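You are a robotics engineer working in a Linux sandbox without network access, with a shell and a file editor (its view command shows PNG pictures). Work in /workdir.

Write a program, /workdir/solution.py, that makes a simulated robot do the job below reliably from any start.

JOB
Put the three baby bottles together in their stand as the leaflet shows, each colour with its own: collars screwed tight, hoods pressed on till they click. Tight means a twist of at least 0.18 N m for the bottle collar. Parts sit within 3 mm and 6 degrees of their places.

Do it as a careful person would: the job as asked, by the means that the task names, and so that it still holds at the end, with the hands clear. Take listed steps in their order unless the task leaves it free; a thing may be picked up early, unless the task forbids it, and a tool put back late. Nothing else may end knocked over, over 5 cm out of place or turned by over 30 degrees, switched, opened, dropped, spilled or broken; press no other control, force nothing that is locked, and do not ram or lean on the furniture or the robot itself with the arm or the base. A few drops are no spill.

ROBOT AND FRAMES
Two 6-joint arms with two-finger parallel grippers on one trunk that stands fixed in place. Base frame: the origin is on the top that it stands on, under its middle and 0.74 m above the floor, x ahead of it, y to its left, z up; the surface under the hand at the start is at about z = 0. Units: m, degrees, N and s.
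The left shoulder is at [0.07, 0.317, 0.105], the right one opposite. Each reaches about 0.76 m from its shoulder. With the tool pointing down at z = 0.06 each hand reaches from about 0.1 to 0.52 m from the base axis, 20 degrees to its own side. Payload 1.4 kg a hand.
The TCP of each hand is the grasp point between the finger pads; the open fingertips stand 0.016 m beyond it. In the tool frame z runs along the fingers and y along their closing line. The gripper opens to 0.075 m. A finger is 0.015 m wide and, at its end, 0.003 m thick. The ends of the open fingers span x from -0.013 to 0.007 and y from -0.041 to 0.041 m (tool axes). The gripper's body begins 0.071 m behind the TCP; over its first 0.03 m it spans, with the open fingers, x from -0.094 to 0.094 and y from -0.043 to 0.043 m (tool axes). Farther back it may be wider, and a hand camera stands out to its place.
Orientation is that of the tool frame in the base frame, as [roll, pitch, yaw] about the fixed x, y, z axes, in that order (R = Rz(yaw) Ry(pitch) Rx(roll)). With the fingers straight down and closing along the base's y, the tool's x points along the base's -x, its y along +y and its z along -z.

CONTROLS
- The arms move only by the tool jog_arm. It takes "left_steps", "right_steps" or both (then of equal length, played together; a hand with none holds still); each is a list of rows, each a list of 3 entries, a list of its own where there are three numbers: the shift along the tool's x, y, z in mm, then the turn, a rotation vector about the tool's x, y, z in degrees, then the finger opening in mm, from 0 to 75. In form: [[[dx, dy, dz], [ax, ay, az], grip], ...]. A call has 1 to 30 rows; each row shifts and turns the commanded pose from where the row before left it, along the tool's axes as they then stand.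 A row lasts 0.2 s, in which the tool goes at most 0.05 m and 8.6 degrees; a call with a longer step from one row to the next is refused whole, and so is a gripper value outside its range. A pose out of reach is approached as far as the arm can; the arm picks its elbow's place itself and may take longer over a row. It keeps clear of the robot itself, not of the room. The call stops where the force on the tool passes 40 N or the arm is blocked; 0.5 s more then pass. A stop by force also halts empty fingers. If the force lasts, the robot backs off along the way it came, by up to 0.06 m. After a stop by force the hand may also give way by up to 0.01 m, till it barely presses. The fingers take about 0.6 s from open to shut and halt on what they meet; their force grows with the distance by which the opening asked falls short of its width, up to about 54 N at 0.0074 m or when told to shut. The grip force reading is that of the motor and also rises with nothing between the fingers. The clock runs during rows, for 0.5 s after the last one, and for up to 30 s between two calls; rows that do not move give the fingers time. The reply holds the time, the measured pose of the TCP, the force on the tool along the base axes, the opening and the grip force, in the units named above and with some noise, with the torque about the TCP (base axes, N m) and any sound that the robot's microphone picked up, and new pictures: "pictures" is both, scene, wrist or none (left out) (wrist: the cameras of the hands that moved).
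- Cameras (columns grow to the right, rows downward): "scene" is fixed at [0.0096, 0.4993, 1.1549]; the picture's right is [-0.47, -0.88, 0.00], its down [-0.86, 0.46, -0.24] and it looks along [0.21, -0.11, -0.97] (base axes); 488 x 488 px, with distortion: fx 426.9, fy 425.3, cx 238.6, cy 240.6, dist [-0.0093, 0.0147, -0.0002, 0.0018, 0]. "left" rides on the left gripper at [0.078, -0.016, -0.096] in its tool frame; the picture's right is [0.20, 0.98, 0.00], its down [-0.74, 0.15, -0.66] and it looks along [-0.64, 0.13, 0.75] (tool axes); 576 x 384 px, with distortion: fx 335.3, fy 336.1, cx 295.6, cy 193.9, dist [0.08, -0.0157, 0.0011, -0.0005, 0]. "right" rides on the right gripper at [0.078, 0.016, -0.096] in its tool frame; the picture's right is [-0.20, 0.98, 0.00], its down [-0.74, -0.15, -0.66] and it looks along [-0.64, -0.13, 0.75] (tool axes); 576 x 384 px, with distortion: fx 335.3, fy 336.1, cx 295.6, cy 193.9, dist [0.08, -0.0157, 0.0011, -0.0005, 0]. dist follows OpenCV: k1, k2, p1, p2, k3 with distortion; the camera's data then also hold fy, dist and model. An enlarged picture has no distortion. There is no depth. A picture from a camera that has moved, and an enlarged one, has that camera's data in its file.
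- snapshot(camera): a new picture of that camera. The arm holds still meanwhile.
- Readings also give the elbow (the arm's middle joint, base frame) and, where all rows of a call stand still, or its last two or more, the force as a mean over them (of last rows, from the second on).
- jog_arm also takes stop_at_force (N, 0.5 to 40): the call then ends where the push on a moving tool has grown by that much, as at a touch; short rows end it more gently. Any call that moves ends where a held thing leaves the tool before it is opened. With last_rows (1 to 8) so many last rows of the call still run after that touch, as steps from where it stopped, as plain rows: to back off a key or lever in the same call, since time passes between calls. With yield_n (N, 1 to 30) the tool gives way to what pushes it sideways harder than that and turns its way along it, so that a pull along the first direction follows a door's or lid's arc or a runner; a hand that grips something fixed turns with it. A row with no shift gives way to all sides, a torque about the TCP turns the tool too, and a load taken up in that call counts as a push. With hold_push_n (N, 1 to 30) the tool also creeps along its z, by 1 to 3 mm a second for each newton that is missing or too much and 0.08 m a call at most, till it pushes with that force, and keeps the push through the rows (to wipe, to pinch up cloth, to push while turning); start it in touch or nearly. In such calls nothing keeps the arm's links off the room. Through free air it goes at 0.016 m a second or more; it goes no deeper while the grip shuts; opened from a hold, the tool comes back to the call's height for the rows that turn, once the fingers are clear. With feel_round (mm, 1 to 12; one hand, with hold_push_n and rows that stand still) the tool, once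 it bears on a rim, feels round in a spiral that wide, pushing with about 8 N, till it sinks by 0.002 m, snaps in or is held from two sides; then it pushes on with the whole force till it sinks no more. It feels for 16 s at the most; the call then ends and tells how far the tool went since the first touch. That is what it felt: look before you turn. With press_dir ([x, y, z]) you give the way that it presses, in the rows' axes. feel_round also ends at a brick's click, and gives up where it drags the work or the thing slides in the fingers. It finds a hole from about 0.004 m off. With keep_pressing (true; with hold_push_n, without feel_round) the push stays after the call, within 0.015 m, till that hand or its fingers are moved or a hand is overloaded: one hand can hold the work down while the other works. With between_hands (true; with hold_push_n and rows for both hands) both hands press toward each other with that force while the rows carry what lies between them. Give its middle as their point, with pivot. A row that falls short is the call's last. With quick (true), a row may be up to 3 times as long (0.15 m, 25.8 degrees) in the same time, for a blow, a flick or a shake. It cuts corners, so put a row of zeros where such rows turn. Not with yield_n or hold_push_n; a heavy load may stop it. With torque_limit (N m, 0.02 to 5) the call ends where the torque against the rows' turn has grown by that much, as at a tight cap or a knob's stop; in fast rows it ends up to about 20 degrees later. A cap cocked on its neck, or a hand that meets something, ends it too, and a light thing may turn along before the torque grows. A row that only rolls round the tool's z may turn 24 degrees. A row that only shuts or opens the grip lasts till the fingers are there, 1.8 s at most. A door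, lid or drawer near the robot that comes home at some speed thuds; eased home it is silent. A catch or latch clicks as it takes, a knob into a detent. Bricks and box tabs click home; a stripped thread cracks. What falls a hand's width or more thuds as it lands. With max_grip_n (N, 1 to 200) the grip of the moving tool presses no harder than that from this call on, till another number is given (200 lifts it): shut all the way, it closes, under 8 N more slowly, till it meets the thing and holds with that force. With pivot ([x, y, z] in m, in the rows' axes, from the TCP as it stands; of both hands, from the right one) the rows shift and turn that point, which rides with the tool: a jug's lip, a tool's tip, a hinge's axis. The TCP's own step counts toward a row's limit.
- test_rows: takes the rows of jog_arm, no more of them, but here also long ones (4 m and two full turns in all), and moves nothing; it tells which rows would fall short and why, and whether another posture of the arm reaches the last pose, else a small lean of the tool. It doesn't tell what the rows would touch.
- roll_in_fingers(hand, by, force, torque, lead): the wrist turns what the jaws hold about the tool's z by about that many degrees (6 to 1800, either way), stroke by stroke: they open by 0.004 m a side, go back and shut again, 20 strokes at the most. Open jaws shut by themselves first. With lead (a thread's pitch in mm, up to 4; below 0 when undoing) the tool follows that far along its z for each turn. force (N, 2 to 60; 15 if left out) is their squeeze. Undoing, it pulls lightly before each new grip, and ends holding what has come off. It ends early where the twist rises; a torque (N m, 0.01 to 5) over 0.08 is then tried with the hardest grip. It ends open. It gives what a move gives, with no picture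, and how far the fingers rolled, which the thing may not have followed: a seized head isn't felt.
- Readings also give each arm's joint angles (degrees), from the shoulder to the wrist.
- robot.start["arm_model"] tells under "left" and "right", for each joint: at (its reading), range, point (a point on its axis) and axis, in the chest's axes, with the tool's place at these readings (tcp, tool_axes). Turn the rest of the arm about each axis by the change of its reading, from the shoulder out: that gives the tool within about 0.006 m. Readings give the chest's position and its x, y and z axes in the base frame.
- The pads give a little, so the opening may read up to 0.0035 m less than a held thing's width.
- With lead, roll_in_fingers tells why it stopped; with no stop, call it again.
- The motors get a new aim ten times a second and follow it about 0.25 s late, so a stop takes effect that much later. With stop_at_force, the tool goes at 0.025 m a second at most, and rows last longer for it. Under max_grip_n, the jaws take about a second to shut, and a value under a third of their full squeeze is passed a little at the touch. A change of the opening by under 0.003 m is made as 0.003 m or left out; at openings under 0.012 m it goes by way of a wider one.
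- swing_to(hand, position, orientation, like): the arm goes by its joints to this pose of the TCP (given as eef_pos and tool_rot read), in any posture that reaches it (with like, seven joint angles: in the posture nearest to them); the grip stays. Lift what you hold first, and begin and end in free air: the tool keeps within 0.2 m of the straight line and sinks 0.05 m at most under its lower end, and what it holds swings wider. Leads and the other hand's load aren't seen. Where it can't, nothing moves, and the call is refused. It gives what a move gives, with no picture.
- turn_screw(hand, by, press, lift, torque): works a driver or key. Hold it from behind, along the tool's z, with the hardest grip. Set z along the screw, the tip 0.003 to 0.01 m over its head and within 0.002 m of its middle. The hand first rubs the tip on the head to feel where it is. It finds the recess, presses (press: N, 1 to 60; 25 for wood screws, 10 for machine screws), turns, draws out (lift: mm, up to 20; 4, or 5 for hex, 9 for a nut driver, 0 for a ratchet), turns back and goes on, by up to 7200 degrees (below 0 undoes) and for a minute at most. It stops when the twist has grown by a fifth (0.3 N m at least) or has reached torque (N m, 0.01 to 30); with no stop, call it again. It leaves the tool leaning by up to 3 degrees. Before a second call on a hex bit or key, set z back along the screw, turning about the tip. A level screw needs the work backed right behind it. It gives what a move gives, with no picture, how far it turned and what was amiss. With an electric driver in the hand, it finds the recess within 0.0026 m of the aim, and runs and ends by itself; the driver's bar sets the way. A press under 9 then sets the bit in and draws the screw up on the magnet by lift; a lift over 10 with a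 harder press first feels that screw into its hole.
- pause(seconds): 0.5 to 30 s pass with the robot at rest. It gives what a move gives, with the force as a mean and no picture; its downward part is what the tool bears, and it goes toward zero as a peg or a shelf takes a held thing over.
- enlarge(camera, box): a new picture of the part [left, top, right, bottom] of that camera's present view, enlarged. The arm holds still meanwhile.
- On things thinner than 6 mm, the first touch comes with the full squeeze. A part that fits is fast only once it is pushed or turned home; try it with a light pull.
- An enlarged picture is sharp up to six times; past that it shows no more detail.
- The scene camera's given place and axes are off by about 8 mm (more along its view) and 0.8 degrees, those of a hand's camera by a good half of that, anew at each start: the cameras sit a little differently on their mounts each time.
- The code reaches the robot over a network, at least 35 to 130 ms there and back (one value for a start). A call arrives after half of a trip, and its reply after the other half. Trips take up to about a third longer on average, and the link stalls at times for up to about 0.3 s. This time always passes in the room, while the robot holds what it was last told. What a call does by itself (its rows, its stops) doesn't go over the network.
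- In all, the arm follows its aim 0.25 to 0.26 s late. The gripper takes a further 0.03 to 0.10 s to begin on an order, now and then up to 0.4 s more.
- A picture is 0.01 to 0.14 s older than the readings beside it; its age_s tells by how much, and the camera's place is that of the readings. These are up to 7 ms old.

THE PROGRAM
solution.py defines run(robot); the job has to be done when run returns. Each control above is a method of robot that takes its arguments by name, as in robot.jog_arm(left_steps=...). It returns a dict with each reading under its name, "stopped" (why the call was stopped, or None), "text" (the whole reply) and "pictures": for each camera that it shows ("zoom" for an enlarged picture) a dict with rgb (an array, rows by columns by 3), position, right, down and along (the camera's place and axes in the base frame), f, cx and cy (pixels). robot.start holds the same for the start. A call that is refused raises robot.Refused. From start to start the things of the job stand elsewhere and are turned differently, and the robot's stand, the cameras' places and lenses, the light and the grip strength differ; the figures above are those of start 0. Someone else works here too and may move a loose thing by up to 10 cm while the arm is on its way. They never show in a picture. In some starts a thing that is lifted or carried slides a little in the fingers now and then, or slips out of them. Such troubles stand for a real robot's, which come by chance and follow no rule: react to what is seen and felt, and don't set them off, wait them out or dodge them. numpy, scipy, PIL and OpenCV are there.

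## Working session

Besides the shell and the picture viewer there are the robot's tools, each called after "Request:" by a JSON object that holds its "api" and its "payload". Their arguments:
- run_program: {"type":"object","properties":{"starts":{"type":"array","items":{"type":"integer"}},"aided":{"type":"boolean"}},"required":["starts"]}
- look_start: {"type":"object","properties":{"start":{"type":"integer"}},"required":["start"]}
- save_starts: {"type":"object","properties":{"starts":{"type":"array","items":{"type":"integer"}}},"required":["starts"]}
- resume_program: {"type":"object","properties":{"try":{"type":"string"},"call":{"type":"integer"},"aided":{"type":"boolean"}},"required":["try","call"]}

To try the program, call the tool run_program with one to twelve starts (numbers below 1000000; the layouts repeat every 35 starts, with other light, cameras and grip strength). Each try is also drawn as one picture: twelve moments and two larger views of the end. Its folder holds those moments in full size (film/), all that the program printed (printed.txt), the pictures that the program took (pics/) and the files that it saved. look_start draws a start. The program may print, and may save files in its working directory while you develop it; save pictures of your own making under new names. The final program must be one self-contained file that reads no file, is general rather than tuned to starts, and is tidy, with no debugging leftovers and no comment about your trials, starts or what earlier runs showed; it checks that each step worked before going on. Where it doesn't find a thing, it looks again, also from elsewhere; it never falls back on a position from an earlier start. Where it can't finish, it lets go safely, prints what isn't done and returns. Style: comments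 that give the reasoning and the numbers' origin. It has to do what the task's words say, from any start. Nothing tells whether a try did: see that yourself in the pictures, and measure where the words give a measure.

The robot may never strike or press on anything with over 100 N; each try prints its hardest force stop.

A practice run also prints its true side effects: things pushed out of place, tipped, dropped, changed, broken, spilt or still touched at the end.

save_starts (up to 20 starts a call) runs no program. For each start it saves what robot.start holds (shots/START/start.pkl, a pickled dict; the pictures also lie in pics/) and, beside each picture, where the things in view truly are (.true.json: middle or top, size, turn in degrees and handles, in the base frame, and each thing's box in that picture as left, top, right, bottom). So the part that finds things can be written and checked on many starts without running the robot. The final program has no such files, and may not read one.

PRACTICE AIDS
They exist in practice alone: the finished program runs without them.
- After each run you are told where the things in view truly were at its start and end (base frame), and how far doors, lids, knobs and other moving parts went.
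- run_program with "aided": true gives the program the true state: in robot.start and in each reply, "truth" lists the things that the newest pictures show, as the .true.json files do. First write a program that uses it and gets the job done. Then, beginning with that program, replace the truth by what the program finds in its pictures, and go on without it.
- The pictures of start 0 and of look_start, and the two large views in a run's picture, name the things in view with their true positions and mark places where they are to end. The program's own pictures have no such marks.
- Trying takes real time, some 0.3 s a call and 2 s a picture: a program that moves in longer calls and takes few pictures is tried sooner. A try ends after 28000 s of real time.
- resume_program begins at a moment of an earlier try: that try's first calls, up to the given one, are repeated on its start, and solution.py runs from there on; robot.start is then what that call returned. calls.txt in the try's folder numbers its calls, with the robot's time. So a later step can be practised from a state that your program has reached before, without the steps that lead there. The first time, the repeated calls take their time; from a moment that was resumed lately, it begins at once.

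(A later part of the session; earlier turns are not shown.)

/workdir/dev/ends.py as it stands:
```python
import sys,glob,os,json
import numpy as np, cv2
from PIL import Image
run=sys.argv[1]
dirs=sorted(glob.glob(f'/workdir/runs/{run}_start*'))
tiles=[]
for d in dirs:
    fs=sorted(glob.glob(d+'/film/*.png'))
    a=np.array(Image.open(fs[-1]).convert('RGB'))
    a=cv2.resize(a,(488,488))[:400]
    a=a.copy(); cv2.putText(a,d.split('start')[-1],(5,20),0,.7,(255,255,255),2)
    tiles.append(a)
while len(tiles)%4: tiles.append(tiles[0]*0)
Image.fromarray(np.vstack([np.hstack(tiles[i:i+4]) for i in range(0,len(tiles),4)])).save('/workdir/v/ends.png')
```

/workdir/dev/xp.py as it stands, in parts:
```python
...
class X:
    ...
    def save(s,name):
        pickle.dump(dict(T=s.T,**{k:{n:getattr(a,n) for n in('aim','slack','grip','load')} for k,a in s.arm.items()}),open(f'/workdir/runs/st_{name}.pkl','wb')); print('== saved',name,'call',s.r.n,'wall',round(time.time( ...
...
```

```bash
cd /workdir; cat dev/audit.py; python3 dev/audit.py 069 "{2070:(0.417,-0.289,-37),2071:(0.356,0.16,-15),2072:(0.313,0.235,113),2073:(0.39,0.202,-125),2074:(0.419,-0.152,84),2075:(0.377,-0.027,-121),2076:(0.354,-0.033,65),2077:(0.351,0.294,157),2079:(0.401,-0.225,-39),2080:(0.323,0.113,165),2081:(0.384,-0.102,13),2095:(0.426,0.16,54)}" a; python3 dev/ends.py 069; ls -t v | head -5
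```

```text
# for each start of a final run: hand pictures that show the stand best, in several stretches of the run
import sys,glob,os,json,re
import numpy as np, cv2
from PIL import Image
run=sys.argv[1]; stands=eval(sys.argv[2]); out=sys.argv[3] if len(sys.argv)>3 else 'a'
rows=[]
for n,(x,y,yaw) in stands.items():
    d=f'/workdir/runs/{run}_start{n}'
    fs=sorted([f for f in glob.glob(d+'/pics/*.json') if 'scene' not in f],key=lambda f:int(os.path.basename(f).split('_')[0]))
    nums=np.array([int(os.path.basename(f).split('_')[0]) for f in fs]); N=nums.max()
    u=np.array([np.cos(np.radians(yaw)),np.sin(np.radians(yaw)),0])
    P=np.array([[x,y,z]+k*.088*u for k in(-1,0,1) for z in (.07,.15)])
    tiles=[]
    for lo,hi in ((.3,.42),(.42,.56),(.62,.8),(.93,1.01)):
        best=None
        for f,k in zip(fs,nums):
            if not lo*N<=k<hi*N: continue
            c=json.load(open(f)); R=np.array([c['right'],c['down'],c['along']]); L=(P-c['position'])@R.T
            if L[:,2].min()<.03: continue
            px=L[:,:2]/L[:,2:]*c['f']+[c['cx'],c['cy']]
            m=np.minimum(np.minimum(px[:,0],576-px[:,0]),np.minimum(px[:,1],300-px[:,1]))
            s=np.clip(m,-60,30).sum()-200*L[:,2].mean()+.3*(k-lo*N)
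            if best is None or s>best[0]: best=s,f,k
        a=np.array(Image.open(best[1][:-4]+'png').convert('RGB'))[:340].copy() if best else np.zeros((340,576,3),np.uint8)
        a=cv2.resize(a,(480,283),interpolation=cv2.INTER_AREA)
        if best: cv2.putText(a,f'{n} #{best[2]}',(5,18),0,.6,(255,255,255),2)
        tiles.append(a)
    rows.append(np.hstack(tiles))
Image.fromarray(np.vstack(rows)).save(f'/workdir/v/{out}.png')
ends.png
a.png
slip.txt
bare.pkl
c.png
```

```bash
cd /workdir; python3 - <<'EOF'
from PIL import Image
a=Image.open('v/a.png'); print(a.size)
for i in range(3): a.crop((0,283*4*i,a.size[0],283*4*(i+1))).save(f'v/a{i}.png')
EOF
for d in runs/069_start*; do echo "$d snap: $(grep -c -i 'snap\b\|snaps\|a snap' $d/calls.txt) torque: $(grep -c 'torque_limit' $d/calls.txt)"; done; grep -m3 torque_limit runs/069_start2070/calls.txt | cut -c1-100; tail -3 runs/069_start2070/calls.txt | cut -c1-300; ls runs/069_start2070
```

```text
(1920, 3396)
runs/069_start2070 snap: 240 torque: 0
runs/069_start2071 snap: 219 torque: 0
runs/069_start2072 snap: 245 torque: 0
runs/069_start2073 snap: 219 torque: 0
runs/069_start2074 snap: 230 torque: 0
runs/069_start2075 snap: 214 torque: 0
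runs/069_start2076 snap: 213 torque: 0
runs/069_start2077 snap: 232 torque: 0
runs/069_start2079 snap: 216 torque: 0
runs/069_start2080 snap: 218 torque: 0
runs/069_start2081 snap: 229 torque: 0
runs/069_start2095 snap: 250 torque: 0
832 1426.6 s jog_arm
833 1428.4 s jog_arm
834 1432.1 s jog_arm
calls.txt
film
film.png
pics
printed.txt
solution.py
```

View /workdir/v/a0.png

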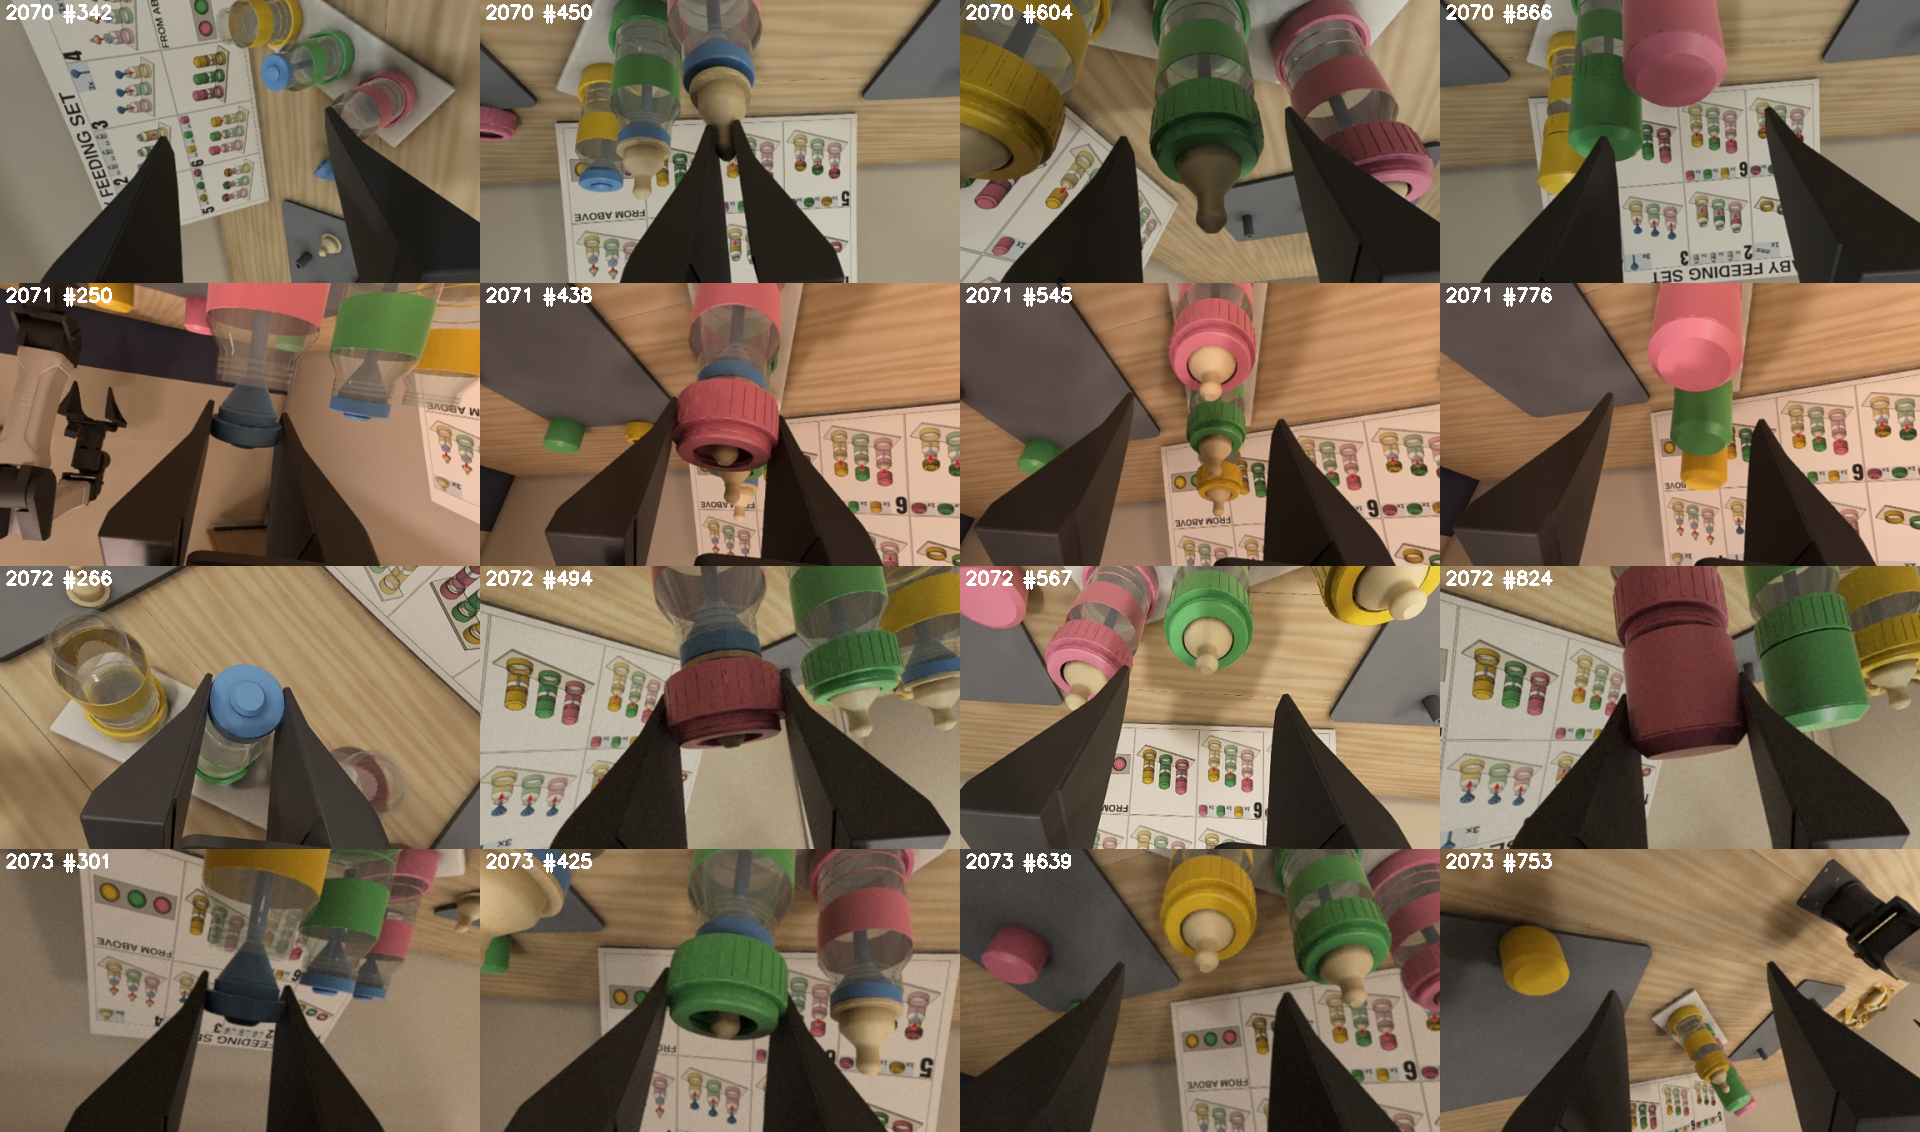

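View /workdir/v/a1.png

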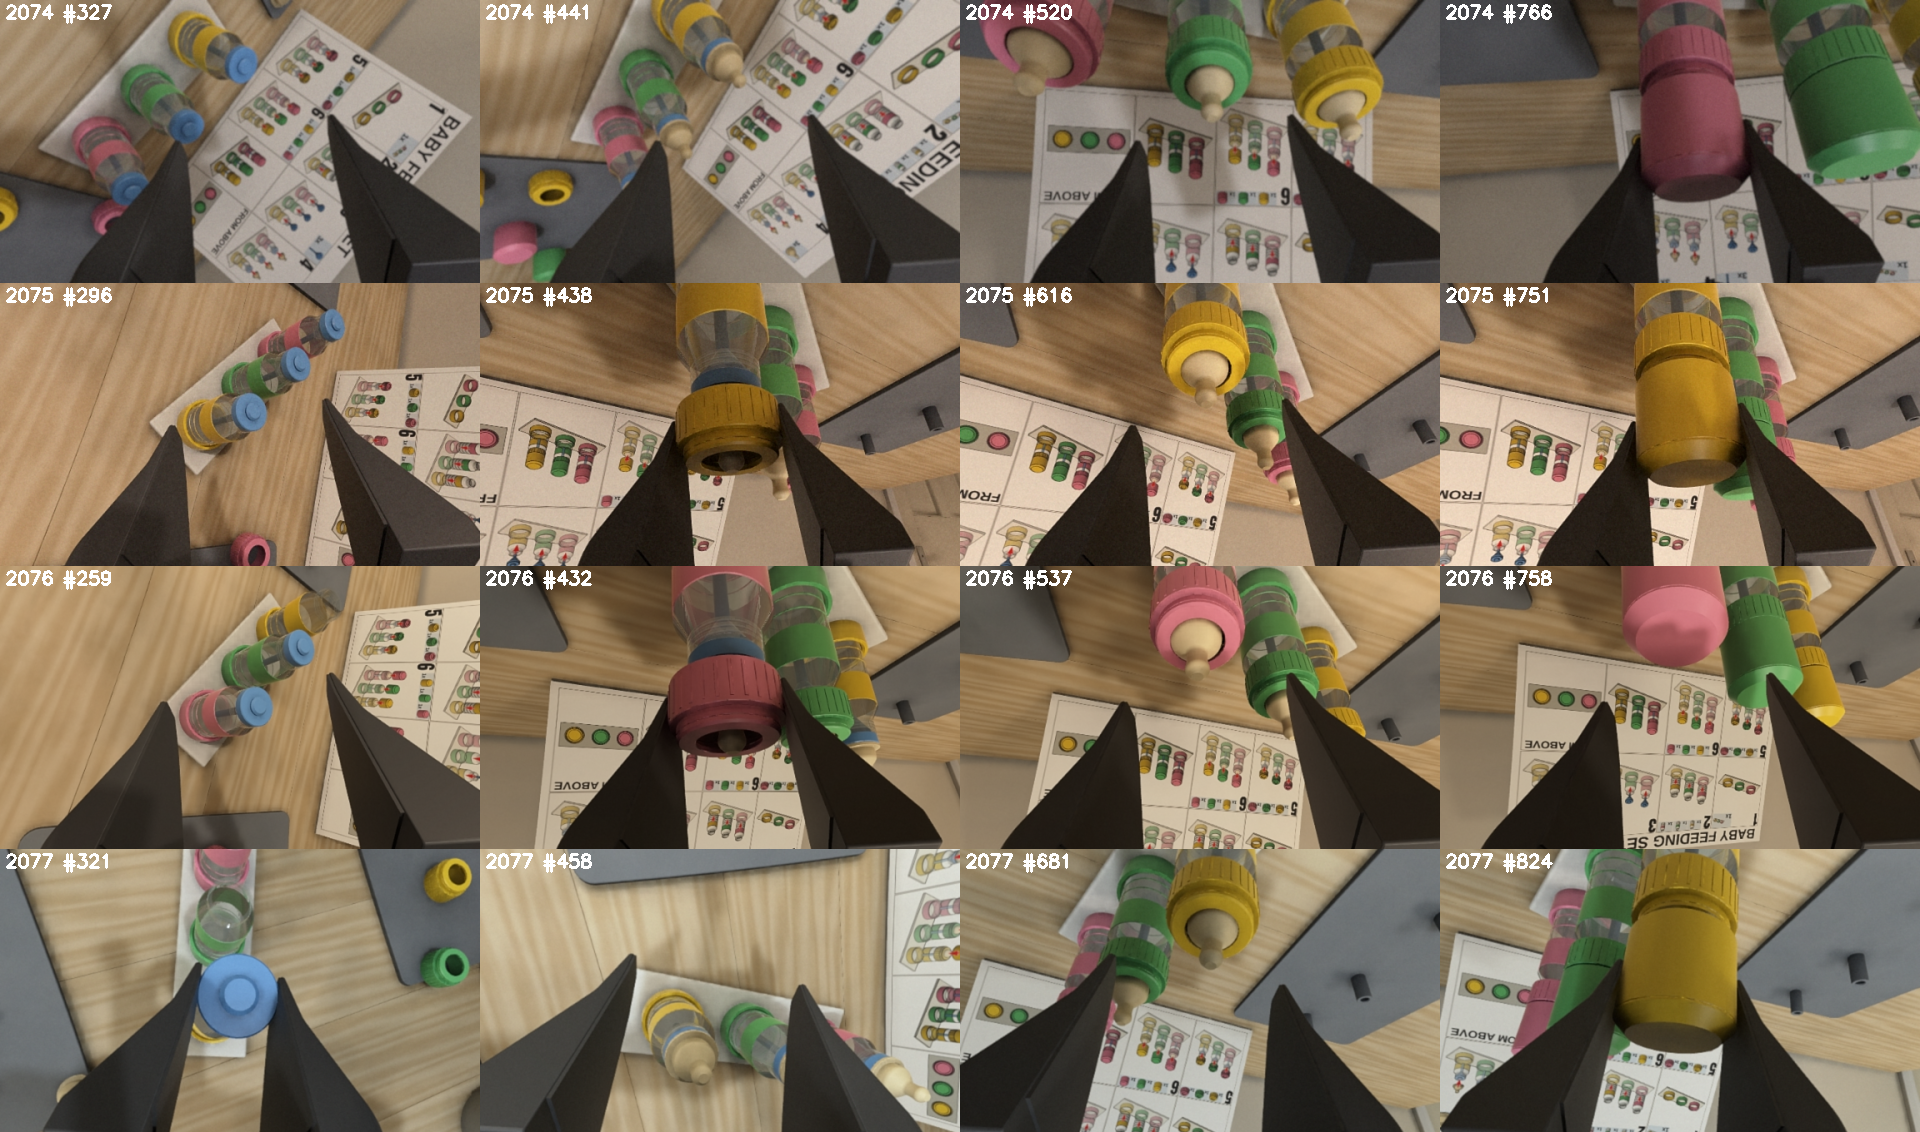

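View /workdir/v/a2.png

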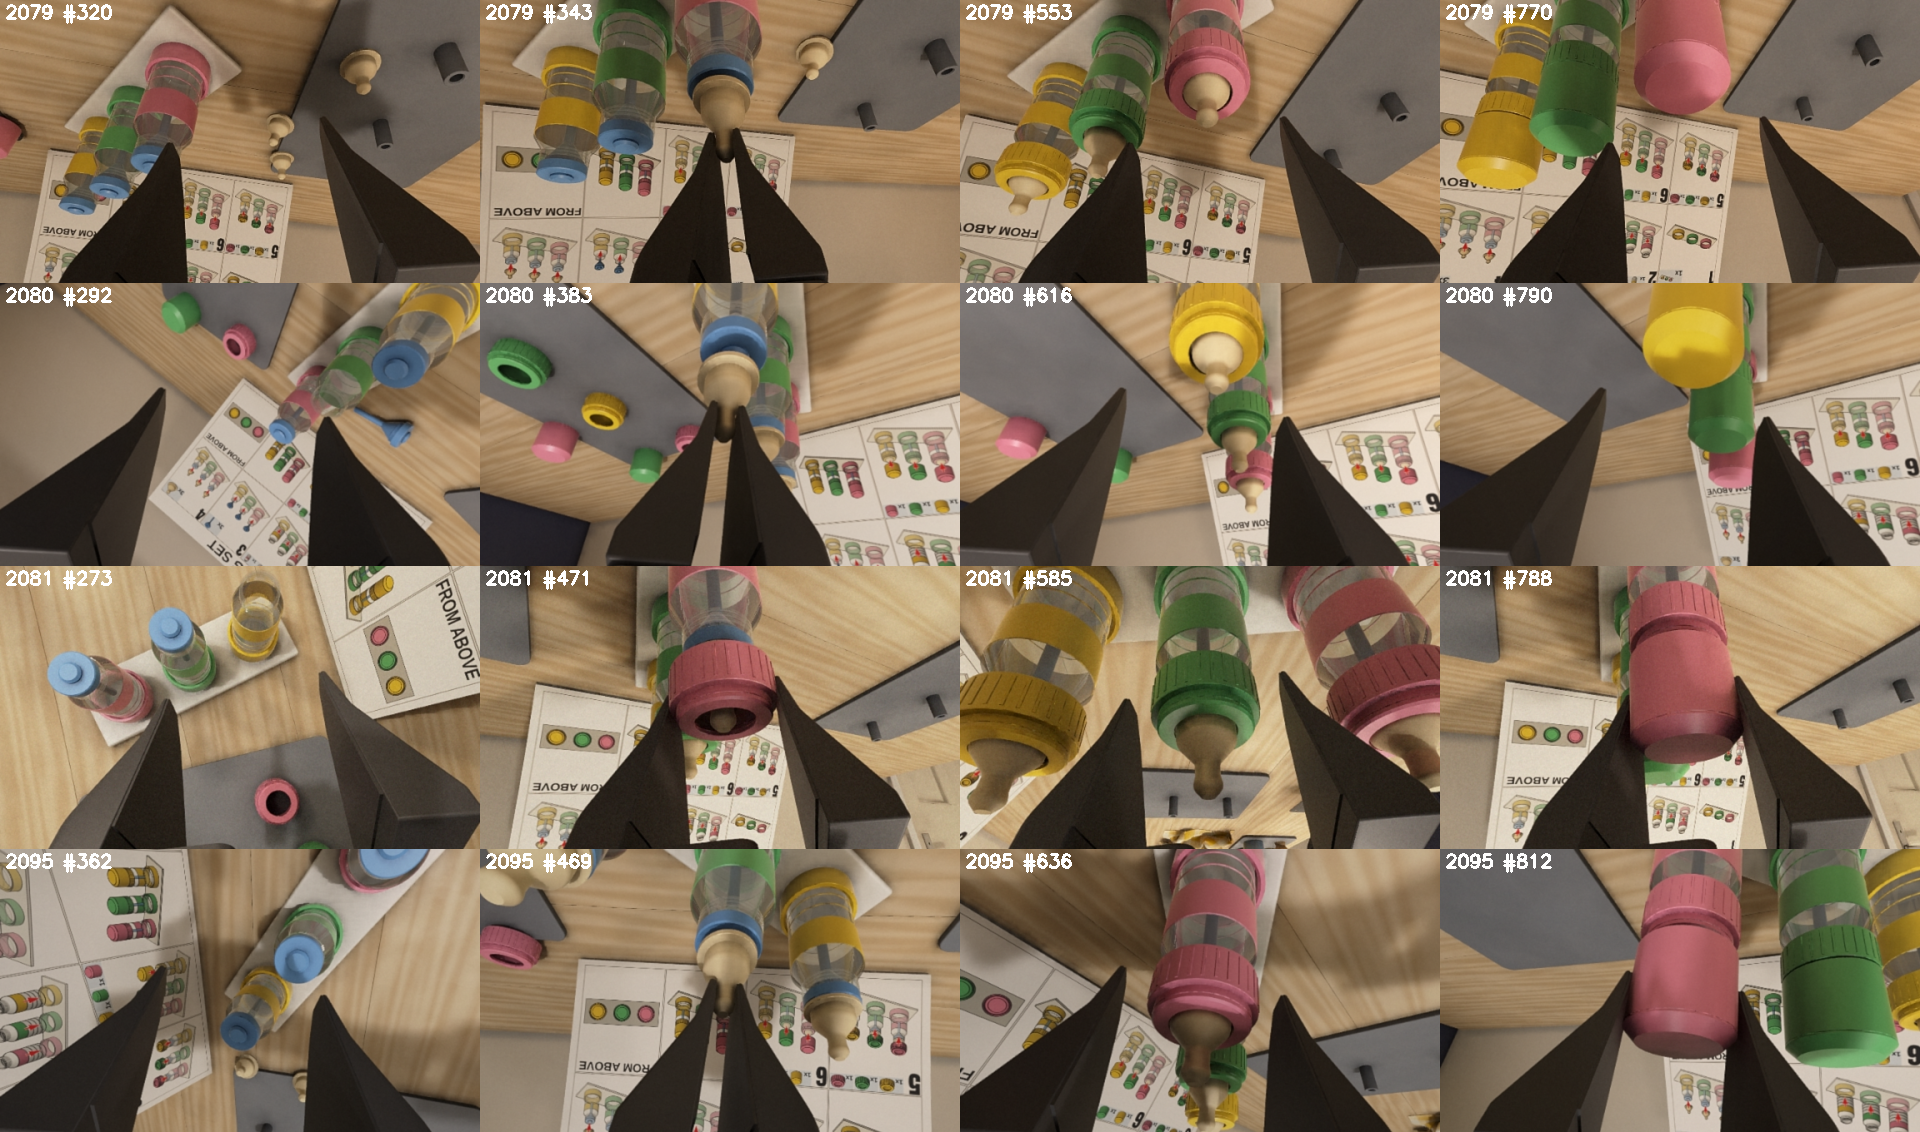

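```bash
cd /workdir; python3 - <<'EOF'
import glob,os,numpy as np,cv2
from PIL import Image
rows=[]
for n in (2075,2079,2081):
    d=f'runs/069_start{n}'
    fs=sorted([f for f in glob.glob(d+'/pics/*.png') if 'scene' not in f],key=lambda f:int(os.path.basename(f).split('_')[0]))
    t=[]
    for f in fs[-3:]:
        a=cv2.resize(np.array(Image.open(f).convert('RGB'))[:340],(500,295)); cv2.putText(a,f'{n} {os.path.basename(f)}',(5,18),0,.6,(255,255,255),2); t.append(np.vstack([a,np.zeros((205,500,3),np.uint8)]))
    e=np.array(Image.open(sorted(glob.glob(d+'/film/*.png'))[-1]).convert('RGB')); t.append(cv2.resize(e,(500,500)))
    rows.append(np.hstack(t))
Image.fromarray(np.vstack(rows)).save('v/b.png')
EOF
```

```text
(no output)
```

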